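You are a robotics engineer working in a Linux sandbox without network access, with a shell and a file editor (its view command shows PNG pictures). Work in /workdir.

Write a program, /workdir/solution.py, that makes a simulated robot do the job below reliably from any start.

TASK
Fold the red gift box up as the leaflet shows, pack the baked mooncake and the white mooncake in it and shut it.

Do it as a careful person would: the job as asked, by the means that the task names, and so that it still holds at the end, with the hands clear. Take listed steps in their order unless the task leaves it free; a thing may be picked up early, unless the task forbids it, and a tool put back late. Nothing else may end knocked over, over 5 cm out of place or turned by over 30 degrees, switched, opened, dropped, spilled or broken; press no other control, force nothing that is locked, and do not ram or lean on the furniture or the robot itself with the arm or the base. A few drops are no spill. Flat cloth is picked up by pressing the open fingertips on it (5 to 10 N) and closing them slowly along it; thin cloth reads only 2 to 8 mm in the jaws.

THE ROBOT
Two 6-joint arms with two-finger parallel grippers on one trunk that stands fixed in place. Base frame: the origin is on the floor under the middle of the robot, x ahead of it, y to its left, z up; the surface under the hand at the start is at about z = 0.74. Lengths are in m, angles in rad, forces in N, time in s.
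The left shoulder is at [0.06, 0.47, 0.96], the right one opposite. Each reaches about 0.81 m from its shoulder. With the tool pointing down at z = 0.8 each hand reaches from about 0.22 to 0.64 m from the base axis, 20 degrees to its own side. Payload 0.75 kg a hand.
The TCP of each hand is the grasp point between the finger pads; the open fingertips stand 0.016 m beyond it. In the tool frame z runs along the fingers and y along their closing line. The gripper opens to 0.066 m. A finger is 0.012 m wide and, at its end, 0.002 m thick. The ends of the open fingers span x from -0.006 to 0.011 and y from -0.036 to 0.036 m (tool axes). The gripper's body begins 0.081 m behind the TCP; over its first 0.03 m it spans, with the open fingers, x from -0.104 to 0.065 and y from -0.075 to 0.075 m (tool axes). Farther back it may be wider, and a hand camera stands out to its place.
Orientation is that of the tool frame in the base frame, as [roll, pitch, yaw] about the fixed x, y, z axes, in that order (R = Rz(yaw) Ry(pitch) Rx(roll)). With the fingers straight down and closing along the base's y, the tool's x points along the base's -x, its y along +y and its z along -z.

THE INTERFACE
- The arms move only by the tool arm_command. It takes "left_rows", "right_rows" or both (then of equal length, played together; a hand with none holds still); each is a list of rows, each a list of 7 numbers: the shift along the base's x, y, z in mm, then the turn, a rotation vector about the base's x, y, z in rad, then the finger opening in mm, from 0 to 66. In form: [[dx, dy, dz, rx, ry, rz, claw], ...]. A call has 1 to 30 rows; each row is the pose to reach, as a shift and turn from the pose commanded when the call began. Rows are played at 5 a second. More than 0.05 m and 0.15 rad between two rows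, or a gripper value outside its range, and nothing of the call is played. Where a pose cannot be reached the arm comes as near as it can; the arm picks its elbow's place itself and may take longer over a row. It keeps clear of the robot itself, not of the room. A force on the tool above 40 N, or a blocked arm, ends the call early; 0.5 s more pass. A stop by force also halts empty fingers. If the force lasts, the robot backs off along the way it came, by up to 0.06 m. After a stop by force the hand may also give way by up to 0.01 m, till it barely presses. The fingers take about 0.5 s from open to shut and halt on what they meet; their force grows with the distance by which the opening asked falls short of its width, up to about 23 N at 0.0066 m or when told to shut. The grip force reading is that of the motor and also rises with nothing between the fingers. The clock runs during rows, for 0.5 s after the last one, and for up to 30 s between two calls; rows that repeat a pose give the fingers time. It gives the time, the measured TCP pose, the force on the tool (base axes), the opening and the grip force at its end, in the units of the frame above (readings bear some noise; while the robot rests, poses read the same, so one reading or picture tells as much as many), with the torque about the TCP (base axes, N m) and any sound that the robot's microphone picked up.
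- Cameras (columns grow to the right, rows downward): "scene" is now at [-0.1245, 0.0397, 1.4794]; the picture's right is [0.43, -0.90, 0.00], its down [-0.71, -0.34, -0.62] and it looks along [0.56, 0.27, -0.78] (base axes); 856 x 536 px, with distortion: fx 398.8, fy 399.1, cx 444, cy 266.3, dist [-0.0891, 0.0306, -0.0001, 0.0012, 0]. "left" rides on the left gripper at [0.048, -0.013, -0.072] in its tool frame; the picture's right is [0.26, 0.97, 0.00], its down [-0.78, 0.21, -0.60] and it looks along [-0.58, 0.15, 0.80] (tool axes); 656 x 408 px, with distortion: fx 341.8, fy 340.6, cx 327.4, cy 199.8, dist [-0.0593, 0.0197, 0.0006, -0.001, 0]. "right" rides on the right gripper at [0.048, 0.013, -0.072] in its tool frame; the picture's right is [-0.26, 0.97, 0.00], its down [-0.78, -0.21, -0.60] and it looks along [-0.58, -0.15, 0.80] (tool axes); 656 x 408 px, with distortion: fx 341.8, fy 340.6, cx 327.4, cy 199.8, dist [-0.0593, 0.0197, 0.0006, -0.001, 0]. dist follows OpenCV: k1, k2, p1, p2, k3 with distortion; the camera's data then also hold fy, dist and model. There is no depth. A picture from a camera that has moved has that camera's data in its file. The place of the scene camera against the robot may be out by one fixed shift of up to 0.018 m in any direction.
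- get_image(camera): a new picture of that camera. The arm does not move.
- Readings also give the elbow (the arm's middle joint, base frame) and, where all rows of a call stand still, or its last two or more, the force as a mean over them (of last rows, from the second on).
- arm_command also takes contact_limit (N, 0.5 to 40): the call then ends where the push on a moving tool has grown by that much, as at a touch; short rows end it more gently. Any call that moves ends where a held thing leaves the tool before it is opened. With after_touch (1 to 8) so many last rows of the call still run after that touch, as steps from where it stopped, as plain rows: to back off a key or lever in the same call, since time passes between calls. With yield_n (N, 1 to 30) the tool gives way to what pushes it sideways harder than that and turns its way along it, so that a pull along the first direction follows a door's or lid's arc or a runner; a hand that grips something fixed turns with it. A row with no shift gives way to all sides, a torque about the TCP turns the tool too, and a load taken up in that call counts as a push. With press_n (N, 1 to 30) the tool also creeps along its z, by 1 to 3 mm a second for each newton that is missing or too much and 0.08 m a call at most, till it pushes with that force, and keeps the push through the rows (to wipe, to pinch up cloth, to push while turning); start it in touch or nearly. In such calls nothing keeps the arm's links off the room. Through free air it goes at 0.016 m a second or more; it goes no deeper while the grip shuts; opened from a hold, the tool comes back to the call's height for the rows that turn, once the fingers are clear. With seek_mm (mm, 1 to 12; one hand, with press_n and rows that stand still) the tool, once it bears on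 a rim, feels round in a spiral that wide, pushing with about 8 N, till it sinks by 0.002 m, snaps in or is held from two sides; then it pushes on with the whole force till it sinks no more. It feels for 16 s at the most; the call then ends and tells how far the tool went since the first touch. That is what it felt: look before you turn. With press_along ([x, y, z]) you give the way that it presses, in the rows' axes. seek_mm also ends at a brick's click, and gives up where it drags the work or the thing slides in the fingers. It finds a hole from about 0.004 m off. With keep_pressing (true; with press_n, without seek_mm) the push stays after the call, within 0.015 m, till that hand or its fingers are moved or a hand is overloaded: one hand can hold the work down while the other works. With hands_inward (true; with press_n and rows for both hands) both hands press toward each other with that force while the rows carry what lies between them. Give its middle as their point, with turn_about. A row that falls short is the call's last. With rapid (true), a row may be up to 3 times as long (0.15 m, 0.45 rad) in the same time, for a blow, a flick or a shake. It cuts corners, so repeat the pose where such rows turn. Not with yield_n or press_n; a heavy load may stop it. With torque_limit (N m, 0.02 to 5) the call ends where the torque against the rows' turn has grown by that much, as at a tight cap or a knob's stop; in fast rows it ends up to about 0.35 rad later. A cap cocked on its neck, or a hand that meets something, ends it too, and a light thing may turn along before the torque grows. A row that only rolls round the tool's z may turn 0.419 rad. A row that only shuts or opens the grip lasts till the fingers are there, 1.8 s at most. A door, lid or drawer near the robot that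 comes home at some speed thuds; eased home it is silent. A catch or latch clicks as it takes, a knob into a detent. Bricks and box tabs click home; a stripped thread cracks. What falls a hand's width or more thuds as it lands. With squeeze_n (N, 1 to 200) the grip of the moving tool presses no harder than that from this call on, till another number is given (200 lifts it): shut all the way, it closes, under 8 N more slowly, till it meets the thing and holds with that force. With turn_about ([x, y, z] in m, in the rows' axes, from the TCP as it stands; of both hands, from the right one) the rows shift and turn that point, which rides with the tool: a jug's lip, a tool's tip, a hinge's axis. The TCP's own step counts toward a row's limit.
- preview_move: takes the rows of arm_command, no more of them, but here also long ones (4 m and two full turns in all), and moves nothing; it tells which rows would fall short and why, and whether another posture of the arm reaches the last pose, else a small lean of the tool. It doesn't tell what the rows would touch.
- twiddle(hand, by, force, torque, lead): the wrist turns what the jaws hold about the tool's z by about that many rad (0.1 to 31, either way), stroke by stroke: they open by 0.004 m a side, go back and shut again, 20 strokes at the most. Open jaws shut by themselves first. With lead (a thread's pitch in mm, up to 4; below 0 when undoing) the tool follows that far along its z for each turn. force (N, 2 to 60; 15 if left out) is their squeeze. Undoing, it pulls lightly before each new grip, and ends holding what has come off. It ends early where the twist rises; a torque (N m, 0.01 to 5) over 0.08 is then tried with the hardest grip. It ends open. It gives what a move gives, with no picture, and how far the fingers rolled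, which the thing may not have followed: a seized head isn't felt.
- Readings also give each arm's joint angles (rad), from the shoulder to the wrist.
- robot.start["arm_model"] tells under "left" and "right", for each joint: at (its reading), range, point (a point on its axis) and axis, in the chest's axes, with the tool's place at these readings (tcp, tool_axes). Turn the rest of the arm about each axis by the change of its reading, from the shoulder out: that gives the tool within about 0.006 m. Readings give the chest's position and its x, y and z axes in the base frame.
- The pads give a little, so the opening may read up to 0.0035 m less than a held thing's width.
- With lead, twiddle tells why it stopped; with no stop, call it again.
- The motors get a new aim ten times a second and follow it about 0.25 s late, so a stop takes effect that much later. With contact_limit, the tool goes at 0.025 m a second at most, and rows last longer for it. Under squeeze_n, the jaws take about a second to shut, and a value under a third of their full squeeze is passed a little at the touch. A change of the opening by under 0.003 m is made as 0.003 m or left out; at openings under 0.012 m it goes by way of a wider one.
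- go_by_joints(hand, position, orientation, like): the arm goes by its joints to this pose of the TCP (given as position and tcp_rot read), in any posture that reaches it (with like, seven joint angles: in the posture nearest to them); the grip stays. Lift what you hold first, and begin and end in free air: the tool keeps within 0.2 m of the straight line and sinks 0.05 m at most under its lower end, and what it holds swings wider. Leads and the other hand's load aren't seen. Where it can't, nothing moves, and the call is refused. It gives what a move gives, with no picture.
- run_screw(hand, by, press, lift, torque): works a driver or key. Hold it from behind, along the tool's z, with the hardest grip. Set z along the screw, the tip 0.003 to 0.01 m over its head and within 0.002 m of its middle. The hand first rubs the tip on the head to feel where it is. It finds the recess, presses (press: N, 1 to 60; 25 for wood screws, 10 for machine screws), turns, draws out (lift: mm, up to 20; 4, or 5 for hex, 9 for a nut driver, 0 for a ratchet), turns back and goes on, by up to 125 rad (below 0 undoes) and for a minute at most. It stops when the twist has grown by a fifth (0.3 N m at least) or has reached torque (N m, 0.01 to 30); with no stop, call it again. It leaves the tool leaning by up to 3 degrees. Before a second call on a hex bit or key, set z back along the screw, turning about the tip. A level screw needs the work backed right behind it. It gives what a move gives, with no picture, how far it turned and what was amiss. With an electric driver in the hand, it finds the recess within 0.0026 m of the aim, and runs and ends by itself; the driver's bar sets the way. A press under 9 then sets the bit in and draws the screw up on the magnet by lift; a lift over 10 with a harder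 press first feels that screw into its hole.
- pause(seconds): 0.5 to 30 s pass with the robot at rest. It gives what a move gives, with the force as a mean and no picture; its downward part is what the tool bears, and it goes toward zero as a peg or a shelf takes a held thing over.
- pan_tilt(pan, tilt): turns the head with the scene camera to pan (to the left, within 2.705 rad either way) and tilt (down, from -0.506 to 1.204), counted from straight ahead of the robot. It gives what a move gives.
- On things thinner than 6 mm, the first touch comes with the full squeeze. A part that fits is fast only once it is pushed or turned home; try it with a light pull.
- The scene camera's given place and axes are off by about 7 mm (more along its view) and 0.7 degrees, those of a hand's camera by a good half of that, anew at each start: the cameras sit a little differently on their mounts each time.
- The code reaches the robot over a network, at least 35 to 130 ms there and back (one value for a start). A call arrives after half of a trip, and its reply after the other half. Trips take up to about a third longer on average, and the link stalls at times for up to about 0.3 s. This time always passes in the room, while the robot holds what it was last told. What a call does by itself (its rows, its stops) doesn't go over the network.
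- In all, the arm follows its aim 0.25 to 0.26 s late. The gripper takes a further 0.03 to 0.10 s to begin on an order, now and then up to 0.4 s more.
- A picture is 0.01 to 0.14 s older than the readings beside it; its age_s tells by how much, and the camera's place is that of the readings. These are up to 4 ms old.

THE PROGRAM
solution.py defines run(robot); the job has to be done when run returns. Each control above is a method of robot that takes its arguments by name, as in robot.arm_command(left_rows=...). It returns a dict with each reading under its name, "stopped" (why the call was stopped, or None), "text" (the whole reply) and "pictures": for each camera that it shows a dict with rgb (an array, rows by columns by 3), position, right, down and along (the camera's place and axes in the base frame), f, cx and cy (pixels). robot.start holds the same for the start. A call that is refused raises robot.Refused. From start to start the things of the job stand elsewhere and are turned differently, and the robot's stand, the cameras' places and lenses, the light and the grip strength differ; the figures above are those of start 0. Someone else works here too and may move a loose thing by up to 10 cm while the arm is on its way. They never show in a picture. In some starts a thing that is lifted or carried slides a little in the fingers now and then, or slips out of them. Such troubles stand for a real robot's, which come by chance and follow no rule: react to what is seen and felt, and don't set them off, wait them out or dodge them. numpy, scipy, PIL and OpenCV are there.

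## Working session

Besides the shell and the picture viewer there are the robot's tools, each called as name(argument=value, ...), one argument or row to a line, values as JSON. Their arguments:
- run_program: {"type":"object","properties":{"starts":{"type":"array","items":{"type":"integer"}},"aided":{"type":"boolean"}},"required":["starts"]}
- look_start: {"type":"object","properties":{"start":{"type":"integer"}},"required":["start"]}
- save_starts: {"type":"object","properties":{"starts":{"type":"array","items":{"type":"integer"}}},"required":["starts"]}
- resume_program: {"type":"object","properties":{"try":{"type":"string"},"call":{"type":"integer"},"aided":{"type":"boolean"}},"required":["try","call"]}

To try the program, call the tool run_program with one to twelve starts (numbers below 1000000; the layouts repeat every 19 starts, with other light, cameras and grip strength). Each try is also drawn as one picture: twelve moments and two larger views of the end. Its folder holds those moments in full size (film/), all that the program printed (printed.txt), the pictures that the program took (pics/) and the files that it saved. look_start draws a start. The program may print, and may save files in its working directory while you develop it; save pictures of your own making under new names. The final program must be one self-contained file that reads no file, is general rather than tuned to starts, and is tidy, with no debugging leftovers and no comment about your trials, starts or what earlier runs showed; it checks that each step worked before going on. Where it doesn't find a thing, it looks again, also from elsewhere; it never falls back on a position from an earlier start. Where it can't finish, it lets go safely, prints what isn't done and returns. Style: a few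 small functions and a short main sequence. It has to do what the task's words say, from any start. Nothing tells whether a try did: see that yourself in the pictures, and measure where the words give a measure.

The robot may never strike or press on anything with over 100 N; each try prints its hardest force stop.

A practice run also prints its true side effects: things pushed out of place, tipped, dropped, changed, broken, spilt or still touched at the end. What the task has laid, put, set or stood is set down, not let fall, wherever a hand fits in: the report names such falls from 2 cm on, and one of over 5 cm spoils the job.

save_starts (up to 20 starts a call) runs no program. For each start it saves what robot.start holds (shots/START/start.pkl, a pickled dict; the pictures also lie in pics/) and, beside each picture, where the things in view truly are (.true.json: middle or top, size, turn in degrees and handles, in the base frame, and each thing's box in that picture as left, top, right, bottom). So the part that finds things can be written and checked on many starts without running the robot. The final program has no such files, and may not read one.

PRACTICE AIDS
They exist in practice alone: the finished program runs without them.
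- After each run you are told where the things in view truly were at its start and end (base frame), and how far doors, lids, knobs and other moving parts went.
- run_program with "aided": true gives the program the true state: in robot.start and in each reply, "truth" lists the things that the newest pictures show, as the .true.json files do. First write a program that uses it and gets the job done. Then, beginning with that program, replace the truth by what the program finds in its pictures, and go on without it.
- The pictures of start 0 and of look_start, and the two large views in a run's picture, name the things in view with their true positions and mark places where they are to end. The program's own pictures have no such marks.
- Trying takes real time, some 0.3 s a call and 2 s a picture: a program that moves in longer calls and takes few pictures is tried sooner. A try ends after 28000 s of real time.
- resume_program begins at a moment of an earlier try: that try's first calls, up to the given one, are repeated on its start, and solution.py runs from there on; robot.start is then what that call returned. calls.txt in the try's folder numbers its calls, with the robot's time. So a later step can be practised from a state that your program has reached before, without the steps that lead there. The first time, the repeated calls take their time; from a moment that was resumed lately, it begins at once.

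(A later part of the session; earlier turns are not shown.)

```bash
cd /workdir; ls; ls dev; sed -n 440,600p dev/steps.py
```

```text
dev
dev_bak_102
dev_bak_110
dev_bak_118
dev_bak_124
final_110.py
final_118.py
final_122.py
final_124.py
log.txt
pics
runs
shots
solution.py
start0
arm.py
box.py
cakes.py
callno.sh
dbg.py
ed.py
f1.sh
fake.py
ff.sh
final.sh
find.py
fitlag.py
geo.py
geom.py
head.txt
kin.py
land.py
land2.py
looks.py
main.py
mk.sh
mont.py
old
pics.py
plot.py
relook.py
show.py
steps.py
sum.sh
t_drop.txt
trueposes.json
util.py
vis.py
world.py
x2.py
    arm.rise(45, 66)
    world.expect(name, rest, 6)
    world.loosen(2, 1)


def fold_ear(world, name):
    """Bend an ear in against a finger inside its side, then pinch it flat to the side, so that it stays turned in."""
    x, y = np.sign(PANELS[name][1]) * (-1, 1)
    spots = [(40 * x, 20 * y), (40 * x, -20 * y), (0, -30 * y), (45 * x, 62 * y)]

    def plan():
        hinge, moves = world.hinge(name), []
        for arm, finger, turn, tilt in product(world.arms, (1, -1), (-50, 0, 50), (0, 10, 18, 26)):
            how = lean(bearing(SHOULDER[arm.side] - hinge[:3, 3]) + turn, tilt, 0)[:, 2], finger
            path = [straddle(hinge, *how, *stage, 0) for stage in EAR_STAGES]
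            moves.append(Move(arm, path, 4 * (1 - abs(how[0] @ hinge[:3, 1])), how=how))
        return pair(world, moves, [name, PANELS[name][0]], holds(world, spots), [{name: 90}], 'fold the ' + name)

    for _ in range(4):
        move, holder = station(world, TWO_HANDS_Y, plan)
        arm = move.arm
        world.park(arm)
        hold(world, holder, 15)
        world.travel(arm, raised(move.path[0][0], 55), 66)
        world.check(arm)
        if world.angles[name] < 40:
            turn_ear(world, arm, name, move.how, 100, True)
            world.check(arm)
            print(name,'seen %.1f'%world.angles[name],tstr(arm.reply))  #D
        turn_ear(world, arm, name, move.how, 165, False)
        holder.arm.rise(40)
        world.inspect(arm, name)
        print(name,'seen %.1f'%world.angles[name],tstr(arm.reply))  #D
        if world.angles[name] > 72:
            return
    raise Trouble(f'the {name} does not stay in')


def roll_over(world, how, upright, end):
    """The way of a fingertip that rolls the front wall up and over while the other finger comes down behind it."""
    slant, finger, along = how
    hinge, path = world.hinge('front'), []
    out, side = hinge[:3, 0], hinge[:3, 1]
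    front, bent = world.angles['front'], world.angles['top'] + world.angles['inner']
    stages = [(a, bent, 3 * (a - front) / (upright - front)) for a in np.arange(front - 8, upright, 8)]
    stages += [(upright, b, min(3 + (b - bent) / 10, 5)) for b in np.linspace(bent, end, int((end - bent) / 11) + 2)]
    for front, bent, force in stages:
        top, total = np.interp(bent, (0, 105, 152, 180), (0, 92, 95, 58)), front + bent
        panel = world.box() @ fold({'front': front, 'top': top, 'inner': bent - top})['inner']
        tilt = np.interp(total, (60, 180, 250), (30, 15, 0))
        R = rot(side, tilt) @ rot(out, slant) @ lean(0, 0, bearing(finger * out))
        tip = apply(panel, (along, -148, 0))
        points = apply(inv(panel), tip + (FINGER - TIP) * (1, -finger, 1) @ R.T)
        tip -= panel[:3, 2] * points[abs(points[:, 1] + 134) < 25, 2].max()
        gap = (CARD / 2 + np.interp(total, (170, 210), (8, 0)) - (tip - hinge[:3, 3]) @ out) / np.cos(np.radians(tilt))
        gap = np.clip(gap, 45 if total < 180 else 0, 66)
        push = panel[:3, 2] * max(force, 0)
        push = push * (total < 235) - out * (push @ out) * (180 < total < 235)
        path.append((frame(R, tip - R @ (TIP - Y * finger * gap / 2)), gap, push))
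    return path


def pinch_wall(world, arm, R):
    """Squeeze the foot of the inner wall out to the slots, rocking the hand to ease the tabs along; then press them home."""
    def astride(gap, height, tilt=0):
        return fingertip(rot(world.box()[:3, 0], tilt) @ R, apply(world.box(), (0, gap / 2 - 53, height)))

    arm.follow([(astride(31, 5), 31, -10 * Z)] * 2 + [(astride(31, 9), 31)], 5, squeeze_n=8)
    print(' seat',fine(arm.reply))  #D
    arm.follow([(astride(max(gap + 5, 9), 9), gap) for gap in (24, 21, 18, 15, 12, 9, 6, 0, 0, 0)], 8, squeeze_n=200)
    print(' shut',arm.opening,fine(arm.reply))  #D
    for tilt in (6, -6, 4, -7):
        arm.follow([(astride(9, 9, tilt), 0)] * 2, 4)
        print(' tilt',tilt,arm.opening,fine(arm.reply),arm.clicks)  #D
    wall = apply(inv(world.box()) @ arm.pose(), TIP)[1]        # the box may have come along with the fingers
    arm.go(astride(9, 9, -3), 30, squeeze_n=200)
    arm.go(astride(9, 70), 30, pace=15)
    print(' open',wall,fine(arm.reply))  #D
    for inward in (7, 4, 1, -2):
        top = fingertip(R, apply(world.box(), (0, wall + inward, 54)))
        arm.go(raised(top, 10), 0)
        arm.settle()
        arm.follow([(top,), (top, 0, -24 * Z), (top, 0, -24 * Z)], 6)
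        print(' press',fine(arm.reply),arm.clicks)  #D
        rep(world,arm,'   ')  #D
        arm.rise(12)
    arm.rise(28)


def lock_front(world):
    """Roll the front wall over its ears and press it down until both its tabs click into the bottom."""
    wall, clicks = family(['front']), world.clicks()

    def plan():
        moves = [Move(arm, roll_over(world, (slant, finger, 0), 90, 180), abs(slant) / 100, how=(slant, finger, 0))
                 for arm, slant, finger in product(world.arms, range(-30, 31, 10), (1, -1))]
        return pair(world, moves, wall + ['fear+', 'fear-'], holds(world, [(0, 30), (0, 40), (0, 20)]),
                    [{'front': 90, 'top': 45}, {'front': 90, 'top': 90}], 'lock the front wall')

    for _ in range(4):
        move, holder = station(world, TWO_HANDS_Y, plan)
        arm, R = move.arm, move.path[-1][0][:3, :3]
        world.park(arm)
        hold(world, holder, 15)
        world.handled = wall
        if world.angles['front'] < 75:
            world.travel(arm, frame(p=12 * world.hinge('front')[:3, 0] + 30 * Z) @ move.path[0][0], 66)
            world.check(arm)
            path = roll_over(world, move.how, 90, 150)
            arm.go(*path[0], pace=12)
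            arm.follow(path, 6, squeeze_n=10)
            print(' rolled',fine(arm.reply))  #D
        else:
            world.travel(arm, fingertip(R, apply(world.box(), (0, -40, 70))), 40)
        pinch_wall(world, arm, R)
        holder.arm.rise(70)
        world.loosen(3, 1)
        world.locked = world.clicks() >= clicks + 2
        for name, angle in zip(wall + ['side+', 'side-', 'fear+', 'fear-'], (89.5, 85, 94, 91, 91, 89.6, 89.6)):
            world.expect(name, angle, 0 if world.locked else 3)
        if world.locked:
            world.handled = []
            return world.inspect(arm)
        world.inspect(arm, *wall)
    raise Trouble('the front wall does not lock')


def lid_angles(world, total):
    """The back wall's and the lid's angles when the lid is pushed to this angle to the table."""
    back = min(total - max(world.angles['lid'], 0), 89)
    return {'back': back, 'lid': total - back}


def touching(world, name, angles, R, spot, finger=0, gap=0):
    """The pose with this fingertip at a spot of the lid or flap, and the finger just touching its outside."""
    panel, ends = world.panel(name, angles), np.array(PANELS[name][3])[:, 1]
    T = frame(R, apply(panel, (0, spot, 0)) - R @ (TIP + Y * finger * gap / 2))
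    _, along, depth = apply(inv(panel), hull(T, gap)[len(BODY):]).T
    return frame(p=-panel[:3, 2] * depth[(ends.min() < along) & (along < ends.max() + 2)].max()) @ T, gap


def with_wall_hold(world, moves, what):
    """The left hand's best move at the lid, and a press on the front wall by the right one, leaning well away."""
    point, obstacles = apply(world.box(), (0, -47, 54.3)), world.obstacles(list(PANELS))
    holders = [Move(world.right, [(fingertip(world.box()[:3, :3] @ lean(-90, tilt, 0), point), 0)], (58 - tilt) / 20)
               for tilt in (58, 53, 48)]
    return best(world, moves, obstacles, what), best(world, holders, obstacles, 'hold the box')


def push_lid(world, move, holder):
    """Push the lid along the move's path; the holding hand pushes back, lest the box tip over toward it."""
    (T, gap, *_), behind = move.path[0], world.box()[:3, 1]
    world.park(move.arm)
    hold(world, holder, 22)
    world.travel(move.arm, frame(p=40 * behind) @ T, gap)
    move.arm.go(frame(p=12 * behind) @ T, pace=15)
    move.arm.settle()
    world.handled = ['back', 'lid']
    move.arm.follow(move.path[:4], 8)
    holder.arm.go(push=5.5 * behind - 22 * Z, pace=4)
    rep(world,move.arm,' 4')  #D
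```

```bash
cd /workdir; cat dev/main.py; cat dev/world.py
```

```text
# ---------------------------------------------------------------- the job
def find_edge(world, heading, spots, ground):
    """Look for an edge of the table with the right hand, from over one of these spots."""
    for spot in spots:
        world.travel(world.right, frame(lean(0, 0, heading), (*spot, TABLE + 200)), 66)
        view = world.right.view()
        DEBUGPIC(view)  #D
        if (point := table_edge(view, ground)) is not None:
            return point
    raise Trouble("cannot make out the table's edge")


def get_bearings(world):
    """Find the box and the cakes, learn the arms' errors from the blank, and find the table's near right corner."""
    world.forget()
    for arm in world.arms:
        arm.bend_elbow()
        arm.anchor(REST[arm.side])
    world.survey(world.calibrate)
    world.calibrate(world.right)
    world.edge, _, _ = find_edge(world, 180, product((280, 320, 245), [-200]), on_table(np.arange(140, 400, 2), np.arange(-200, 60, 4)))
    _, right, _ = find_edge(world, 10, product([world.edge + 90], (-210, -290, -150)),
                            on_table(world.edge + np.arange(30, 130, 3), np.arange(-560, -170, 2)).swapaxes(0, 1))
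    world.alley = right + np.array(ALLEY)


def lay_out(world):
    clear_table(world, 15)
    slide(world, TWO_HANDS_Y)
    for arm in world.arms[::-1]:
        world.calibrate(arm)


def let_go(world):
    """Take both hands off whatever they touch, and up."""
    for arm in world.arms:
        arm.halted()
        arm.gap = arm.opening
        with suppress(Trouble, world.robot.Refused):
            arm.go(gap=min(arm.opening + 8, 66) if arm.opening > 1.5 else 0, squeeze_n=200)
        with suppress(Trouble, world.robot.Refused):
            arm.go(raised(arm.aim, max(TABLE + 170 - arm.aim[2, 3], 0)), pace=12)


def recover(world):
    """After a mishap: find everything anew, and measure the hinges that may have moved."""
    for arm in world.arms:
        world.park(arm)
        arm.anchor(arm.aim)
    world.survey(lambda arm: world.inspect(arm, *world.handled or ['bottom']))
    if world.angles['back'] < 25:
        clear_table(world, 35)


def attempt(world, step, *names):
    for world.mishaps in range(len(OTHER_PLACES)):
        try:
            if world.mishaps and step is not get_bearings:
                recover(world)
            return step(world, *names)
        except (Trouble, world.robot.Refused, ValueError) as trouble:
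            if isinstance(trouble,ValueError): import traceback; print('TROUBLE CRASH',traceback.format_exc())  #D
            print('TROUBLE',step.__name__,names,trouble,'|',tstr(world.left.reply))  #D
            let_go(world)
            reason = str(trouble)
    raise Trouble(reason)


STEPS = [(get_bearings,), (lay_out,), (lift_edge, 'top'), (crease, 'side+'), (crease, 'side-'),
         (fold_ear, 'fear+'), (fold_ear, 'bear+'), (fold_ear, 'fear-'), (fold_ear, 'bear-'), (crease, 'front'), (lock_front,),
         (lift_edge, 'wing+'), (lift_edge, 'wing-'), (lift_edge, 'flap'), (crease, 'wing+'), (crease, 'wing-'), (crease, 'flap'),
         (raise_back,), (pack_cake, 'baked'), (pack_cake, 'white'), (shut_lid,)]


def run(robot):
    world = World(robot)
    world, first = BEGIN(world)  #D
    for i, (step, *names) in enumerate(STEPS):
        if i < first: continue  #D
        if not MARK(world, i): break  #D
        try:
            attempt(world, step, *names)
        except Trouble as trouble:
            print(f'Not done ({trouble}):', ', '.join(' '.join([step.__name__, *names]) for step, *names in STEPS[i:]))
            return
    for arm in world.arms:
        world.park(arm)

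# ---------------------------------------------------------------- what is known
CAKES, CAKE_RADIUS, CAKE_HEIGHT = ('baked', 'white'), 27.5, 31.0
BOARDS, ALLEY = 300, (430, 770)            # two leaflets stand this far back on the table, and leave this span of it free
FAR_LEFT = (480, 440)                      # beyond this corner the left one may stand nearer
SPRUNG, SHUT = {'back': 46, 'lid': 38, 'flap': 60}, {'back': 88, 'lid': 94, 'flap': 84}      # the lid after a push
PLATFORM = (182, 872)                      # the robot's own platform lies nearer and lower than this


class World:
    """The arms and the box, with one joint estimate of the arms' errors and the box's place."""
    ARM_SPREAD = np.r_[np.radians([0.8, 0.8, 0.8, 2.5, 3, 4]), 7, 7, 7, np.radians([0.4, 0.4, 0.4])]
    JITTER = np.r_[[0.45] * 3, [0.002] * 3]

    def __init__(self, robot):
        self.robot = robot
        self.arms = self.left, self.right = Arm(robot, 'left'), Arm(robot, 'right')
        self.left.other, self.right.other = self.right, self.left
        self.state = np.zeros(27)
        self.left.error, self.right.error, self.place = self.state[:12], self.state[12:24], self.state[24:]
        self.forget()
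        self.angles = {name: 0.0 for name in PANELS}
        self.doubt = {}                    # of the hinges that have been bent, in degrees
        self.locked = False                # whether the front wall is
        self.handled = []                  # the hinges that a hand has been at since they were last measured
        self.cakes, self.packed = {}, {}   # the cakes on the table; those in the box, in its frame
        self.edge = 190.0                  # how far ahead the table begins; till it is measured, little room is assumed
        self.alley = 190, 310              # from where to where the gap between the leaflets reaches
        self.astray = False                # whether the last picture showed the box out of its place
        self.mishaps = 0                   # in the step at hand; after them, other ways are tried
        self.dice = np.random.default_rng(0)

    def forget(self):
        """Begin the estimate afresh."""
        self.state[:] = 0
        self.spread = np.diag(np.r_[self.ARM_SPREAD, self.ARM_SPREAD, 0, 0, 0] ** 2)
        self.scene_shift = np.zeros(3)     # the error of the scene camera's place

    def clicks(self):
        return self.left.clicks + self.right.clicks

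    def box(self, place=None):
        x, y, yaw = self.place if place is None else place
        return frame(spin(Z, yaw), (x, y, TABLE))

    @contextmanager
    def supposing(self, place):
        here, self.place[:] = self.place.copy(), place
        try:
            yield
        finally:
            self.place[:] = here

    def panel(self, name, changed=()):
        return self.box() @ fold({**self.angles, **dict(changed)})[name]

    def hinge(self, name, changed=()):
        """A frame on this hinge: x leads away from it in the parent's plane, z is the parent's inward normal."""
        parent, point, away, _ = PANELS[name]
        return self.panel(parent, changed) @ frame(np.array([(*away, 0), np.cross(Z, (*away, 0)), Z]).T, (*point, CARD / 2))

    def loosen(self, shift, turn):
        """The box may have moved by about so many mm and degrees."""
        self.spread[24:, 24:] += np.diag([shift, shift, np.radians(turn)]) ** 2

    def expect(self, name, angle, doubt):
        self.angles[name] = angle
        self.doubt = {n: d for n, d in {**self.doubt, name: doubt}.items() if d}

    def contents(self):
        """Where in the box's frame it holds a cake, or may hold a missing one."""
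        cakes = [*self.packed.values(), *(apply(inv(self.box()), cake) for cake in self.cakes.values())]
        return [cake for cake in cakes if within_walls(cake)] + [(x, 0, CARD) for x in (-45, 0, 45) if len(cakes) < len(CAKES)]

    def look(self, arm, *unsure):
        """Update the estimate from this hand's picture, seeking the unsure hinges anew; the first one must show."""
        view, part = arm.view(), slice(0, 12) if arm is self.left else slice(12, 24)
        for cake in self.contents() if self.locked and self.angles['lid'] < 70 else ():
            view.mask(apply(self.box(), cake + CAKE * (1.15, 1.15, 1)))

        def seen(state):
            return arm.mount @ inv(arm.pose(state[part])) @ self.box(state[24:])

        box, G = seen(self.state), np.zeros((6, 27))
        for i in range(27):
            change = seen(self.state + 1e-4 * np.eye(27)[i]) @ inv(box)
            G[:, i] = np.r_[apply(change, PIVOT) - PIVOT, rotvec(change[:3, :3])] / 1e-4
        spread = G @ self.spread @ G.T + np.diag(self.JITTER ** 2)
        fit = find_edges(view, box, spread, self.angles, self.doubt, unsure)
        self.misfit = misfit(view, *((fit.box, fit.angles) if fit else (box, self.angles)))  #D
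        self.astray = misfit(view, box, self.angles) > 0.04
        DEBUG(self, arm, view, box, fit, spread, unsure)  #D
        if not (fit and fit.count > 40 and fit.share - 4 * misfit(view, fit.box, fit.angles) > 0.5 and arm.mount_seen):
            return False
        vague = [n for n in unsure if sum(fit.support[m] for m in family([n])) < 12 or fit.doubt[n] > 2.5]
        if unsure and unsure[0] in vague:
            return False
        if np.linalg.norm(fit.step[:3]) > 10 and fit.step @ inv(spread) @ fit.step > 40:
            print('   surprise',fit.step[:3])  #D
            self.loosen(25, 5)
            spread = G @ self.spread @ G.T + np.diag(self.JITTER ** 2)
        gain = self.spread @ G.T @ inv(spread)
        self.state += gain @ fit.step
        self.spread -= gain @ (spread - fit.spread) @ gain.T
        self.angles.update({name: angle for name, angle in fit.angles.items() if name not in vague})
        self.doubt.update({name: max(doubt, 1.5) for name, doubt in fit.doubt.items() if name not in vague})
        self.handled = self.handled * (not unsure)
        return True

    def check(self, arm):
        """A last look before a hand comes down on the box."""
        if not self.look(arm) and self.astray:
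            raise Trouble('the box is not where it was')

    def viewpoints(self, arm, names):
        """Poses of this hand from which these panels show their angles well, the best first."""
        target = np.mean([apply(self.panel(n), (*np.mean(PANELS[n][3], 0), 0)) for n in names], 0)
        other, near = hull(arm.other.aim, arm.other.gap, 10), 160 + min(6 * np.sqrt(self.spread[24, 24]), 130)
        obstacles, views = np.vstack([self.obstacles(), other]), []
        for distance in near + np.array([0, 50, 120, 200, 290]):
            turns = [lean(bearing(SHOULDER[arm.side] - target), tilt, heading) for tilt in (5, 30) for heading in range(0, 360, 30)]
            aside = apply(inv(arm.mount), np.array([0, -0.15, 1]) * distance)
            if len(views) < 14:
                views += self.rank([Move(arm, [(frame(R, target - R @ aside), 66)], distance / 500) for R in turns], obstacles)
        for view in views:
            T = view.path[0][0]
            box = arm.mount @ inv(T) @ self.box()
            hands = apply(arm.mount @ inv(T), np.vstack([hull(T, 66), other]))
            panels, points, pixels, normals = box_edges(arm.lens, box, self.angles, masked=False)
            clear = cKDTree(arm.lens.pixels(hands[hands[:, 2] > 15])).query(pixels)[0] > 20
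            worth = [min(clear[~np.isin(panels, family(set(names) - {'bottom'}))].sum(), 150) / 3]
            for name in set(names) - {'bottom'}:
                turned = apply(box, carry(fold({**self.angles, name: self.angles[name] + 1}), panels, points))
                worth.append(np.minimum(abs(((arm.lens.pixels(turned) - pixels) * normals).sum(1)), 1.5)[clear].sum())
            view.penalty += view.cost / 2 + sum(apart(arm.aim, T)) / 600 + sum(20 / (value + 1) for value in worth)
        return [view.path[0][0] for view in sorted(views, key=lambda view: view.penalty)]

    def tour(self, arm, names, count, step=35):
        """Take the hand to so many viewpoints, one after the other, that differ by this many degrees."""
        self.park(arm.other)
        visited = []
        for T in self.viewpoints(arm, names or ['bottom']):
            if len(visited) < count and all(apart(T, A)[1] > step for A in visited):
                visited.append(T)
                self.travel(arm, T, 66)
                yield T

    def inspect(self, arm, *names):
        """Find the box's place and measure these hinges, from several places if need be."""
        if not names and self.look(arm):
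            return
        for _ in self.tour(arm, names, 4):
            if self.look(arm, *[name for name in names if name != 'bottom']):
                return
            self.loosen(6, 3)
        raise Trouble(f"cannot make out the box's {' and '.join(names) or 'place'}")

    def calibrate(self, arm):
        """Look at the box from many sides, which shows the errors of this arm."""
        self.inspect(arm, 'bottom')
        seen = [self.look(arm) for _ in self.tour(arm, (), 5, 45)]
        print('calib',arm.side,seen,np.degrees(arm.error[:6]),arm.error[6:9],self.place[:2],'%.1f'%np.degrees(self.place[2]),tstr(arm.reply))  #D
        if not all(seen[-1:]) or sum(seen) < len(seen) / 2:
            raise Trouble(f'the {arm.side} hand does not see the box')

    def scenes(self):
        """Pictures of the scene camera with both hands out of the way; the head turns for each further one."""
        for arm in self.arms:
            self.park(arm)
        for pan in (None, -0.1, 0.8, 0.4):
            if pan is not None:
                self.robot.pan_tilt(pan=pan, tilt=0.9)
            view = View(self.robot.get_image(camera='scene')['pictures']['scene'])
            view.pose[:3, 3] += self.scene_shift
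            yield view

    def survey(self, measure):
        """Find the box and the loose cakes anew with the scene camera; then measure the box with the nearer hand."""
        fits, cakes = [], {name: None for name in CAKES if name not in self.packed}
        flat = max(self.angles.values()) < 25
        yaws = wrapped(self.place[2] + np.radians(np.arange(-180, 180, 4) if flat else np.arange(-60, 61, 4)))
        shapes = [self.angles] + [{**self.angles, **lid} for lid in (SPRUNG, SHUT) if 'lid' in self.handled]
        for view in self.scenes():
            fits.append(search_box(view, shapes, yaws, Arm.MIDDLE[:2] if flat else self.place[:2]))
            found = max(fits, key=lambda fit: fit.score)
            cakes = {name: search_cake(view, name == 'baked', Arm.MIDDLE * (1, 0, 1), 450) if cake is None else cake
                     for name, cake in cakes.items()}
            if found.score > (0.7 if flat else 0.6) and all(cake is not None for cake in cakes.values()):
                break
        self.cakes = {name: cake for name, cake in cakes.items() if cake is not None}
        print('survey %.2f'%found.score,np.array(found.place),astr(found.angles),cakes)  #D
        if found.score > (0.35 if flat else 0.45):
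            self.place[:], self.angles = found.place, found.angles
        elif flat:
            raise Trouble('cannot find the box')
        self.loosen(18, 4)
        rough = self.box()[:3, 3]
        measure(self.left if self.place[1] > 0 else self.right)
        shift = self.box()[:3, 3] - rough
        if np.linalg.norm(shift) < 70 and flat:
            self.scene_shift += shift
            self.cakes = {name: cake + shift for name, cake in self.cakes.items()}

    def card(self, changed=()):
        """Points all over the card, in the box's frame, and the panel of each."""
        names = np.array(list(PANELS))[CHART[SURFACE[:, 1] + 250, SURFACE[:, 0] + 250]]
        return names, carry(fold({**self.angles, **dict(changed)}), names, SURFACE + Z * CARD / 2)

    def obstacles(self, spare=(), changed=()):
        """Points on the cakes and on the raised panels, except the spared ones."""
        names, card = self.card(changed)
        return np.vstack([apply(self.box(), card[(card[:, 2] > 8) & ~np.isin(names, spare)]), np.zeros((1, 3))]
                         + [cake + CAKE for cake in self.cakes.values()]
                         + [apply(self.box(), cake + CAKE) for cake in self.packed.values()])

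    def cost(self, arm, poses, obstacles):
        """How awkward these (pose, opening) pairs are for the arm; from 1 on they cannot be used."""
        costs = [strain(arm.side, pose[0]) for pose in poses]
        if max(costs) >= 1:
            return max(costs) + 10
        for T, gap, *_ in poses:
            x, y, z = (points := hull(T, gap)).T
            room = min(obstacles.query(points, distance_upper_bound=20)[0].min(), z[:len(BODY)].min() - TABLE,
                       np.maximum(x - PLATFORM[0], z - PLATFORM[1]).min() + 4, self.beyond(points).min())
            costs.append(max(16 - room, 0) / 12)
        return max(costs) + 0.1 * np.mean(costs) - 0.1

    def beyond(self, points):
        """How far these points keep from what stands around the free part of the table."""
        x, y, z = np.moveaxis(points - (self.edge + BOARDS, 0, TABLE), -1, 0)
        right, left = self.alley
        foot, struts = (-x, y - right, z - 4), (0.34 * z - x, y - right + 75, z - 205)
        board, leaflet = (0.87 * (193 - 0.55 * z - x), y - right, z - 270), (0.87 * (0.55 * z - x), left - y, z - 270)
        corner = (0.87 * (FAR_LEFT[0] + 0.55 * z - points[..., 0]), max(left - 30, FAR_LEFT[1]) - y, z - 270)
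        return np.min([np.max(faces, 0) for faces in (foot, struts, board, leaflet, corner, (250 - x, z - 200))], 0)

    def rank(self, options, obstacles):
        """The usable ones of these moves, the least awkward first."""
        tree = cKDTree(obstacles)
        moves = [SimpleNamespace(**{**vars(move), 'cost': self.cost(move.arm, sample(move.path), tree)}) for move in options]
        for move in moves:
            move.penalty += 0.12 * max(self.mishaps - 1, 0) * self.dice.random()
        return sorted((move for move in moves if move.cost < 1), key=lambda move: move.cost + move.penalty)

    def route(self, arm, T, gap):
        """The simplest way there that keeps clear of everything, else the least awkward; and how awkward it is."""
        hand = hull(arm.other.aim, arm.other.gap, 6)
        obstacles, hand = cKDTree(np.vstack([self.obstacles(), hand])), cKDTree(hand)

        def lifted(A, height):
            return frame(p=Z * max(TABLE + height - A[2, 3], 0)) @ A

        def awkward(way):
            poses = [(between(arm.side, A, B, share), max(gap, arm.gap)) for A, B in zip([arm.aim] + way, way)
                     for share in np.linspace(0, 1, 3 + int(apart(A, B)[0] / 20 + apart(A, B)[1] / 10))[1:-1]]
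            cost = self.cost(arm, poses, obstacles)
            return cost + 20 * (cost > 0.6 and any(hand.query(hull(*pose))[0].min() < 7 for pose in poses))

        backed = arm.aim @ frame(p=-70 * Z)
        ways = [[T]] + [[lifted(arm.aim, height), *via, lifted(T, height), T]
                        for via in ([], [REST[arm.side]]) for height in (90, 130, 180, 250)]
        ways += [[backed, *via, lifted(T, 130), T] for via in ([], [REST[arm.side]])]
        enough = max(0.6, self.cost(arm, [(arm.aim, arm.gap), (T, gap)], obstacles) + 0.05)
        way = next((way for way in ways if awkward(way) < enough), None) or min(ways, key=awkward)
        return way, awkward(way)

    def travel(self, arm, T, gap=None):
        gap = arm.gap if gap is None else gap
        way, cost = self.route(arm, T, gap)
        NEAR(self, arm, way, gap, cost)  #D
        arm.follow([(A, gap) for A in way], 40)
        arm.arrive()

    def park(self, arm):
        """Take the hand to its rest; where the other hand hems it in, that one goes first."""
        away = [hand for hand in (arm, arm.other) if apart(hand.aim, REST[hand.side])[0] > 20]
        if len(away) == 2 and not arm.other.push.any():
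            own, other = (self.route(hand, REST[hand.side], hand.gap)[1] for hand in away)
            if own > max(other, 0.6):
                print('   other first %.2f %.2f'%(own,other))  #D
                self.travel(arm.other, REST[arm.other.side])
        if arm in away:
            self.travel(arm, REST[arm.side])


def within_walls(point):
    return abs(point[0]) < 80 and abs(point[1]) < 50


def sample(path):
    return path[::len(path) // 9 + 1] + path[-1:] * (len(path) > 8)


SURFACE = np.array([(x, y, 0) for x in range(-132, 133, 6) for y in range(-160, 240, 6) if CHART[y + 250, x + 250] >= 0])
CAKE = np.array([(r * np.cos(a), r * np.sin(a), z) for a in np.arange(0, 6.28, 0.3)
                 for r, z in ((CAKE_RADIUS, 8), (CAKE_RADIUS, 19), (CAKE_RADIUS, CAKE_HEIGHT), (13, CAKE_HEIGHT))])
REST = {'left': frame(lean(0, 0, 60), (290, 370, 930)), 'right': frame(lean(0, 0, 120), (290, -270, 930))}
```

```bash
cd /workdir; ls runs | tail -30; ls runs/124_start124 runs/124_start132; grep -rIl "21:3" runs/124* 2>/dev/null | head; cat /tmp/around.py; cat /tmp/dur.py; ls runs/124_start124/pics | tail -60 | tr '\n' ' '; tail -5 runs/124_start124/calls.txt
```

```text
118_start110
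118_start111
119_start91
120_start91
121_start91
122_start112
122_start113
122_start114
122_start115
122_start116
122_start117
122_start118
122_start119
122_start120
122_start121
122_start122
122_start123
123_start113
124_start124
124_start125
124_start126
124_start127
124_start128
124_start129
124_start130
124_start131
124_start132
124_start133
124_start135
124_start136
runs/124_start124:
calls.txt
film
film.png
pics
printed.txt
solution.py

runs/124_start132:
calls.txt
film
film.png
pics
printed.txt
solution.py
import sys,glob,cv2,numpy as np,os
rows=[]
for a in sys.argv[1:]:
    d,n=a.split(':'); n=int(n)
    fs=sorted(glob.glob(f'runs/{d}/pics/*.png'))
    i=[int(os.path.basename(f)[:3]) for f in fs].index(n)
    ims=[]
    for f in fs[i-4:i+1]:
        im=cv2.resize(cv2.imread(f),(328,204),interpolation=cv2.INTER_AREA); cv2.putText(im,d[-3:]+' '+os.path.basename(f),(4,18),0,0.55,(0,255,255),2); ims.append(im)
    rows.append(np.hstack(ims))
cv2.imwrite('/tmp/a.png',np.vstack(rows))
import sys,glob,os
d,a,b=sys.argv[1],int(sys.argv[2]),int(sys.argv[3])
L=[l.split() for l in open(f'runs/{d}/calls.txt')]
print(d,' '.join(f"{l[0]}:{ {'arm_command':'','get_image':'IMG','go_by_joints':'J','pause':'P'}.get(l[3],l[3])}{float(l[1])-float(p[1]):.1f}" for p,l in zip(L,L[1:]) if a<=int(l[0])<=b))
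466_right.json 466_right.png 481_right.json 481_right.png 484_left.json 484_left.png 487_right.json 487_right.png 520_right.json 520_right.png 523_right.json 523_right.png 525_right.json 525_right.png 529_left.json 529_left.png 538_scene.json 538_scene.png 540_left.json 540_left.png 542_left.json 542_left.png 551_scene.json 551_scene.png 553_left.json 553_left.png 555_left.json 555_left.png 564_scene.json 564_scene.png 566_left.json 566_left.png 568_left.json 568_left.png 577_scene.json 577_scene.png 579_left.json 579_left.png 581_left.json 581_left.png 586_left.json 586_left.png 588_left.json 588_left.png 593_left.json 593_left.png 596_left.json 596_left.png 599_left.json 599_left.png 609_scene.json 609_scene.png 611_left.json 611_left.png 613_left.json 613_left.png 618_left.json 618_left.png 620_left.json 620_left.png 567 1319.4 s get_image
568 1322.3 s arm_command
569 1325.2 s arm_command
570 1326.0 s arm_command
571 1326.8 s arm_command
```

```bash
cd /workdir; cat dev/arm.py | sed -n 1,260p; ls runs/124_start132/pics | tr '\n' ' '
```

```text
# ---------------------------------------------------------------- the arms
SHOULDER = {'left': np.array([60., 470, 960]), 'right': np.array([60., -470, 960])}
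UPPER, FOREARM, HAND = np.array([59.55, 0, 300]), 300.0, 199.8
PLAY = np.array([4.8, 10.4, 7.8, 2, 2, 4]) / 1000          # rad that friction holds each joint back
GIVE = np.array([4, 2.6, 2.65, 11, 7, 20]) / 1000          # rad that it gives for each N m
DOWN = np.diag([-1., 1, -1])
TIP = np.array([3.7, 0, 16.3])                             # between the fingertips, in the tool's frame


class Trouble(Exception):
    """A step did not go as planned."""


def spin(axis, angle):
    return cv2.Rodrigues(axis * angle)[0]


def chain(side, q):
    """The tool's frame, and a point on each joint's axis and that axis."""
    waist = spin(Z, q[0])
    upper = waist @ spin(Y, q[1])
    fore = upper @ spin(Y, q[2])
    rolled = fore @ spin(Z, q[3])
    tool = rolled @ spin(Y, q[4]) @ spin(Z, q[5])
    shoulder = SHOULDER[side]
    elbow = shoulder + upper @ UPPER
    wrist = elbow + fore[:, 2] * FOREARM
    return (frame(tool, wrist + tool[:, 2] * HAND), np.array([shoulder, shoulder, elbow, wrist, wrist, wrist]),
            np.array([Z, waist[:, 1], waist[:, 1], fore[:, 2], rolled[:, 1], tool[:, 2]]))


def joints(side, T):
    """The joint angles that put the tool there."""
    x, y, z = T[:3, 3] - T[:3, 2] * HAND - SHOULDER[side]
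    upper, offset, out = np.linalg.norm(UPPER), np.arctan2(UPPER[0], UPPER[2]), np.hypot(x, y)
    bend = np.arccos(np.clip((out ** 2 + z ** 2 - upper ** 2 - FOREARM ** 2) / (2 * upper * FOREARM), -1, 1))
    q = [np.arctan2(y, x), np.arctan2(out, z) - np.arctan2(FOREARM * np.sin(bend), upper + FOREARM * np.cos(bend))
         - offset, bend + offset]
    M = (spin(Z, q[0]) @ spin(Y, q[1] + q[2])).T @ T[:3, :3]
    return np.array(q + [np.arctan2(M[1, 2], M[0, 2]), np.arccos(np.clip(M[2, 2], -1, 1)), np.arctan2(M[2, 1], -M[2, 0])])


def strain(side, T):
    """How near this pose takes the arm to its limits; from 1 on it is out of bounds."""
    _, shoulder, elbow, roll, pitch, turn = np.degrees(joints(side, T))
    return max((95 - elbow) / 55, (elbow - 120) / 40, (shoulder - 30) / 36, (abs(roll) - 70) / 60,
               (45 - pitch) / 30, (pitch - 90) / 30, (abs(turn) - 120) / 45, 0)


def give(side, q, push):
    """How far the joints give under the arm's own weight and while the fingertips push with this force."""
    tool, points, axes = chain(side, q)
    torque = np.zeros(6)
    for force, place, count in ((-7.8 * Z, points[1:3].mean(0), 2), (-7.8 * Z, points[2:4].mean(0), 3),
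                                (-8.8 * Z, apply(tool, (-10, 0, -110)), 6), (-push, apply(tool, TIP), 6)):
        torque[:count] += (axes * np.cross(place - points, force / 1000)).sum(1)[:count]
    return GIVE * torque


def wedging(side, A, B):
    """Fingertips that stick on their way from A to B: how hard the soft joints wedge them down, for each N of drag."""
    tool, points, axes = chain(side, joints(side, A))
    levers = np.cross(axes, apply(tool, TIP) - points)
    force = np.linalg.solve(levers.T * GIVE @ levers, apply(B, TIP) - apply(A, TIP))
    return -force[2] / np.linalg.norm(force[:2])


def between(side, A, B, share):
    """On the straight way from A to B, turned as the joints would turn it."""
    a, b = joints(side, A), joints(side, B)
    turn = rotvec(B[:3, :3] @ A[:3, :3].T)
    direct = np.linalg.norm(turn) < 0.3 and abs(a - b).max() < 1
    R = spin(turn, share) @ A[:3, :3] if direct else chain(side, a + (b - a) * share)[0][:3, :3]
    return frame(R, A[:3, 3] + (B[:3, 3] - A[:3, 3]) * share)


def apart(A, B):
    """Distance and angle (degrees) between two frames."""
    return np.linalg.norm(A[:3, 3] - B[:3, 3]), np.degrees(np.linalg.norm(rotvec(A[:3, :3] @ B[:3, :3].T)))


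def wrapped(angle):
    return (angle + np.pi) % (2 * np.pi) - np.pi


class Arm:
    """One arm, driven in true poses: its errors of reading, its sag and its friction are allowed for."""
    MIDDLE = np.array([400, 150, TABLE])

    def __init__(self, robot, side):
        self.robot, self.side = robot, side
        self.signs = np.array([-1, 1, 1, -1, 1, -1]) if side == 'left' else np.ones(6)
        self.error = np.zeros(12)          # of the six joints; shift and turn of the whole arm
        self.other = None                  # the other arm
        self.laden = False                 # whether it carries a cake
        self.lost = True                   # whether the pose that the robot was last told is in doubt
        self.lens = View(robot.start['pictures'][side])
        self.clicks = 0                    # heard while it moved
        self.take(robot.start)
        self.mount, self.mount_seen = inv(self.lens.pose) @ self.read, False      # the tool in the camera's frame
        self.command, self.aim, self.gap = self.read, self.read, round(self.opening)
        self.lead, self.trim, self.push = np.zeros(6), np.zeros(3), np.zeros(3)

    def take(self, reply):
        self.read = frame(Rotation.from_euler('xyz', reply[self.side + '_tcp_rot']).as_matrix(),
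                          np.array(reply[self.side + '_position']) * 1000)
        self.q = np.delete(reply[self.side + '_joint angles'], 2) * self.signs
        self.q[:3] = joints(self.side, self.read)[:3]
        self.opening = reply[self.side + '_finger_gap'] * 1000
        self.reply = reply

    def pose(self, error=None):
        error = self.error if error is None else error
        return nudge(self.MIDDLE, error[6:]) @ chain(self.side, self.q + error[:6])[0]

    def motors(self, T):
        return joints(self.side, inv(nudge(self.MIDDLE, self.error[6:])) @ T) - self.error[:6]

    def view(self):
        """A new picture of this hand's camera, with the camera where it truly is."""
        view = View(self.robot.get_image(camera=self.side)['pictures'][self.side])
        mount = None if self.mount_seen else fit_fingers(view, self.mount, self.opening)
        if not self.mount_seen: print('mount',self.side,None if mount is None else (mount[:3,3]-self.mount[:3,3]))  #D
        if mount is not None:
            self.mount, self.mount_seen = mount, True
        view.pose = self.pose() @ inv(self.mount)
        return view

    def bend_elbow(self):
        """A straight arm may fold the wrong way; swinging the hand in against the wrist's stop bends it the right way."""
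        for _ in range(4):
            if self.reply[self.side + '_joint angles'][3] < 0.3:
                _, points, axes = chain(self.side, self.q)
                rows = {self.side + '_rows': [[0, 0, 0, *map(float, 0.07 * i * axes[1]), 66] for i in range(1, 6)]}
                self.take(self.robot.arm_command(**rows, turn_about=((points[4] - self.read[:3, 3]) / 1000).tolist()))

    def anchor(self, T):
        """Go there by the joints, which also makes the commanded pose known."""
        q = self.motors(T)
        command = chain(self.side, q - give(self.side, q, np.zeros(3)))[0]
        self.take(self.robot.go_by_joints(
            hand=self.side, position=(command[:3, 3] / 1000).tolist(), like=np.insert(q * self.signs, 2, 0).tolist(),
            orientation=Rotation.from_matrix(command[:3, :3]).as_euler('xyz').tolist()))
        self.command, self.aim, self.lead, self.push, self.lost = command, T, np.zeros(6), np.zeros(3), False
        if self.reply['stopped'] or apart(T, self.pose())[0] > 25:
            raise Trouble(f'the {self.side} arm does not get to its aim')

    def rows(self, steps):
        """Rows for these (pose, opening, push) steps, which become the arm's aim."""
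        start, before, rows = self.command, self.motors(self.aim), []
        for self.aim, self.gap, self.push in steps:
            last, q = self.command, self.motors(frame(p=self.trim) @ self.aim)
            self.lead = np.clip(self.lead + 10 * wrapped(self.motors(self.aim) - before), -PLAY, PLAY)
            before = self.motors(self.aim)
            self.command = chain(self.side, q + self.lead - give(self.side, q, self.push))[0]
            count = int(max(np.divide(apart(last, self.command), (48, 8.2)))) + 1
            for T in (between(self.side, last, self.command, (i + 1) / count) for i in range(count)):
                rows.append([*map(float, T[:3, 3] - start[:3, 3]), *map(float, rotvec(T[:3, :3] @ start[:3, :3].T)),
                             float(np.clip(self.gap, 0, 66))])
        return rows

    def steps(self, path, pace):
        """The waypoints (pose[, opening[, push]]) cut into steps of at most pace mm."""
        steps, (A, a, f) = [], (self.aim, self.gap, self.push)
        for B, b, g in ((*point, None, None)[:3] for point in path):
            b, g = a if b is None else b, np.zeros(3) if g is None else g
            turn = sum(apart(between(self.side, A, B, i / 4), between(self.side, A, B, (i + 1) / 4))[1] for i in range(4))
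            count = int(max(apart(A, B)[0] + np.linalg.norm(g - f), turn * max(pace / 6.5, 1.2), abs(b - a) / 2) / pace) + 1
            steps += [(between(self.side, A, B, s), a + (b - a) * s, f + (g - f) * s) for s in np.arange(1, count + 1) / count]
            A, a, f = B, b, g
        return steps

    def halted(self):
        self.command, self.aim, self.lead, self.push, self.lost = self.read, self.pose(), np.zeros(6), np.zeros(3), True

    def call(self, steps, beside, options):
        """One call with these steps, and those beside them for the other arm; gives why it stopped short, if it did."""
        rows = {arm.side + '_rows': arm.rows(own) for arm, own in ((self, steps), (self.other, beside)) if own}
        count = max(map(len, rows.values()))
        reply = self.robot.arm_command(**{key: own + own[-1:] * (count - len(own)) for key, own in rows.items()}, **options)
        why = reply['stopped'] or 'out of reach' * ('out of reach' in reply['text'])
        if why: print('   STOP',self.side,why[:90],[np.array(reply[s+'_position'])*1000 for s in ('left','right')])  #D
        self.clicks += str(reply.get('heard')).count('click')
        for arm in (self, self.other):
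            arm.take(reply)
            if why:
                arm.halted()
        INJECT(self)  #D
        return why

    def play(self, steps, beside=None, **options):
        """Play these steps. Springy card that slips in the jaws stops a call; both hands then go on with the rest."""
        held = self.other.aim, self.other.gap, self.other.push
        for _ in range(len(steps) + 4):
            why = self.call(steps, beside, options)
            if not why:
                return
            if 'left the tool' not in why:
                break
            if self.laden:
                self.laden = False
                raise Trouble('the cake has slipped from the fingers')
            done = min(int(re.search(r'row (\d+)', why + ' row 26')[1]), len(steps) - 1)
            steps, beside, options = steps[done:], (beside or [held] * len(steps))[done:], {}
        raise Trouble(f'the {self.side} arm stopped short: {why}')

    def follow(self, path, pace=8, **options):
        steps = self.steps(path, pace)
        for i in range(0, len(steps), 26):
            self.play(steps[i:i + 26], **options)

    def go(self, T=None, gap=None, push=None, pace=30, **options):
        self.follow([(self.aim if T is None else T, gap, push)], pace, **options)

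    def rise(self, height, gap=None):
        self.go(frame(p=Z * height) @ self.aim, gap, pace=min(30, height / 2))

    def insist(self, direction, most):
        """Push harder along this direction, with at most so many N, until the hand has got to its aim."""
        for _ in range(5):
            miss = (self.aim[:3, 3] - self.pose()[:3, 3]) @ direction
            more = min(0.9 * miss, most - self.push @ direction)
            if more < 1:
                break
            self.go(push=self.push + more * direction, pace=4)
        return miss

    def arrive(self):
        """In free air: make the commanded pose known again, if a stop has changed it."""
        if apart(self.aim, self.pose())[0] > 7 or self.lost: print('   arrive',self.side,(self.pose()-self.aim)[:3,3],self.trim,self.lost)  #D
        if self.lost or apart(self.aim, self.pose())[0] > 12:
            with suppress(self.robot.Refused):
                self.anchor(self.aim)

    def settle(self, within=0.7):
        """In free air: take out what is left between the aim and the pose."""
        for _ in range(4):
            aim, miss = self.aim, self.aim[:3, 3] - self.pose()[:3, 3]
            if not within < np.linalg.norm(miss) < 8:
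                break
            self.trim = np.clip(self.trim + 0.4 * miss, -4, 4)
            self.aim = self.pose()
            self.go(aim)


def lean(azimuth, tilt, heading):
    """A hand whose closing line heads that way when upright, leaning back toward the azimuth (all in degrees)."""
    return rot(rot(Z, azimuth) @ Y, tilt) @ rot(Z, heading - 90) @ DOWN


def fingertip(R, point, finger=0, gap=0):
    """The pose with this finger's tip (+1, -1; 0: between both) over the point and its lowest corner at that height."""
    corners = [(x, s * (gap / 2 + y), 0) for x in (-5, 5) for y in (0, 2) for s in ((finger,) if finger else (1, -1))]
    offset = R @ (TIP + Y * finger * gap / 2)
    offset[2] = ((TIP + corners) @ R[2]).min()
    return frame(R, point - offset)


def block(*spans):
000_left.json 000_left.png 000_right.json 000_right.png 000_scene.json 000_scene.png 003_scene.json 003_scene.png 005_left.json 005_left.png 008_left.json 008_left.png 010_left.json 010_left.png 013_left.json 013_left.png 017_left.json 017_left.png 021_left.json 021_left.png 025_right.json 025_right.png 027_right.json 027_right.png 030_right.json 030_right.png 032_right.json 032_right.png 036_right.json 036_right.png 039_right.json 039_right.png 043_right.json 043_right.png 057_right.json 057_right.png 059_right.json 059_right.png 064_right.json 064_right.png 080_right.json 080_right.png 084_left.json 084_left.png 090_left.json 090_left.png 093_left.json 093_left.png 099_left.json 099_left.png 101_left.json 101_left.png 1039_right.json 1039_right.png 1042_left.json 1042_left.png 104_left.json 104_left.png 1083_right.json 1083_right.png 1092_scene.json 1092_scene.png 1094_left.json 1094_left.png 1097_left.json 1097_left.png 109_left.json 109_left.png 1102_left.json 1102_left.png 1104_left.json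 1104_left.png 112_left.json 112_left.png 1142_right.json 1142_right.png 1145_left.json 1145_left.png 117_left.json 117_left.png 1190_right.json 1190_right.png 1193_left.json 1193_left.png 121_left.json 121_left.png 1236_right.json 1236_right.png 1239_left.json 1239_left.png 126_left.json 126_left.png 1282_right.json 1282_right.png 1292_scene.json 1292_scene.png 1294_left.json 1294_left.png 1296_left.json 1296_left.png 1301_left.json 1301_left.png 1304_left.json 1304_left.png 130_left.json 130_left.png 1345_right.json 1345_right.png 1348_left.json 1348_left.png 136_left.json 136_left.png 1392_right.json 1392_right.png 1395_left.json 1395_left.png 139_left.json 139_left.png 1427_right.json 1427_right.png 1431_left.json 1431_left.png 145_left.json 145_left.png 1472_right.json 1472_right.png 148_right.json 148_right.png 151_right.json 151_right.png 153_right.json 153_right.png 156_right.json 156_right.png 159_right.json 159_right.png 161_right.json 161_right.png 164_left.json 164_left.png 166_left.json 166_left.png 168_left.json 168_left.png 171_left.json 171_left.png 174_left.json 174_left.png 178_left.json 178_left.png 180_left.json 180_left.png 185_left.json 185_left.png 187_left.json 187_left.png 199_left.json 199_left.png 202_left.json 202_left.png 213_left.json 213_left.png 216_left.json 216_left.png 227_left.json 227_left.png 230_left.json 230_left.png 241_left.json 241_left.png 245_left.json 245_left.png 250_left.json 250_left.png 255_right.json 255_right.png 258_left.json 258_left.png 276_left.json 276_left.png 278_left.json 278_left.png 284_left.json 284_left.png 287_left.json 287_left.png 298_left.json 298_left.png 301_left.json 301_left.png 306_left.json 306_left.png 309_right.json 309_right.png 312_left.json 312_left.png 324_left.json 324_left.png 328_left.json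 328_left.png 331_right.json 331_right.png 339_right.json 339_right.png 350_right.json 350_right.png 353_right.json 353_right.png 357_left.json 357_left.png 365_left.json 365_left.png 376_left.json 376_left.png 379_left.json 379_left.png 382_right.json 382_right.png 391_right.json 391_right.png 402_right.json 402_right.png 406_left.json 406_left.png 411_left.json 411_left.png 414_left.json 414_left.png 417_right.json 417_right.png 426_right.json 426_right.png 436_right.json 436_right.png 439_right.json 439_right.png 443_left.json 443_left.png 448_left.json 448_left.png 450_left.json 450_left.png 453_right.json 453_right.png 468_right.json 468_right.png 471_left.json 471_left.png 474_right.json 474_right.png 495_scene.json 495_scene.png 497_left.json 497_left.png 500_left.json 500_left.png 546_right.json 546_right.png 549_left.json 549_left.png 594_right.json 594_right.png 598_left.json 598_left.png 642_right.json 642_right.png 645_left.json 645_left.png 690_right.json 690_right.png 700_scene.json 700_scene.png 702_left.json 702_left.png 704_left.json 704_left.png 709_left.json 709_left.png 711_left.json 711_left.png 752_right.json 752_right.png 755_left.json 755_left.png 793_right.json 793_right.png 796_left.json 796_left.png 840_right.json 840_right.png 843_left.json 843_left.png 883_right.json 883_right.png 892_scene.json 892_scene.png 894_left.json 894_left.png 896_left.json 896_left.png 901_left.json 901_left.png 903_left.json 903_left.png 941_right.json 941_right.png 945_left.json 945_left.png 950_left.json 950_left.png 952_left.json 952_left.png 995_right.json 995_right.png 999_left.json 999_left.png 
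```

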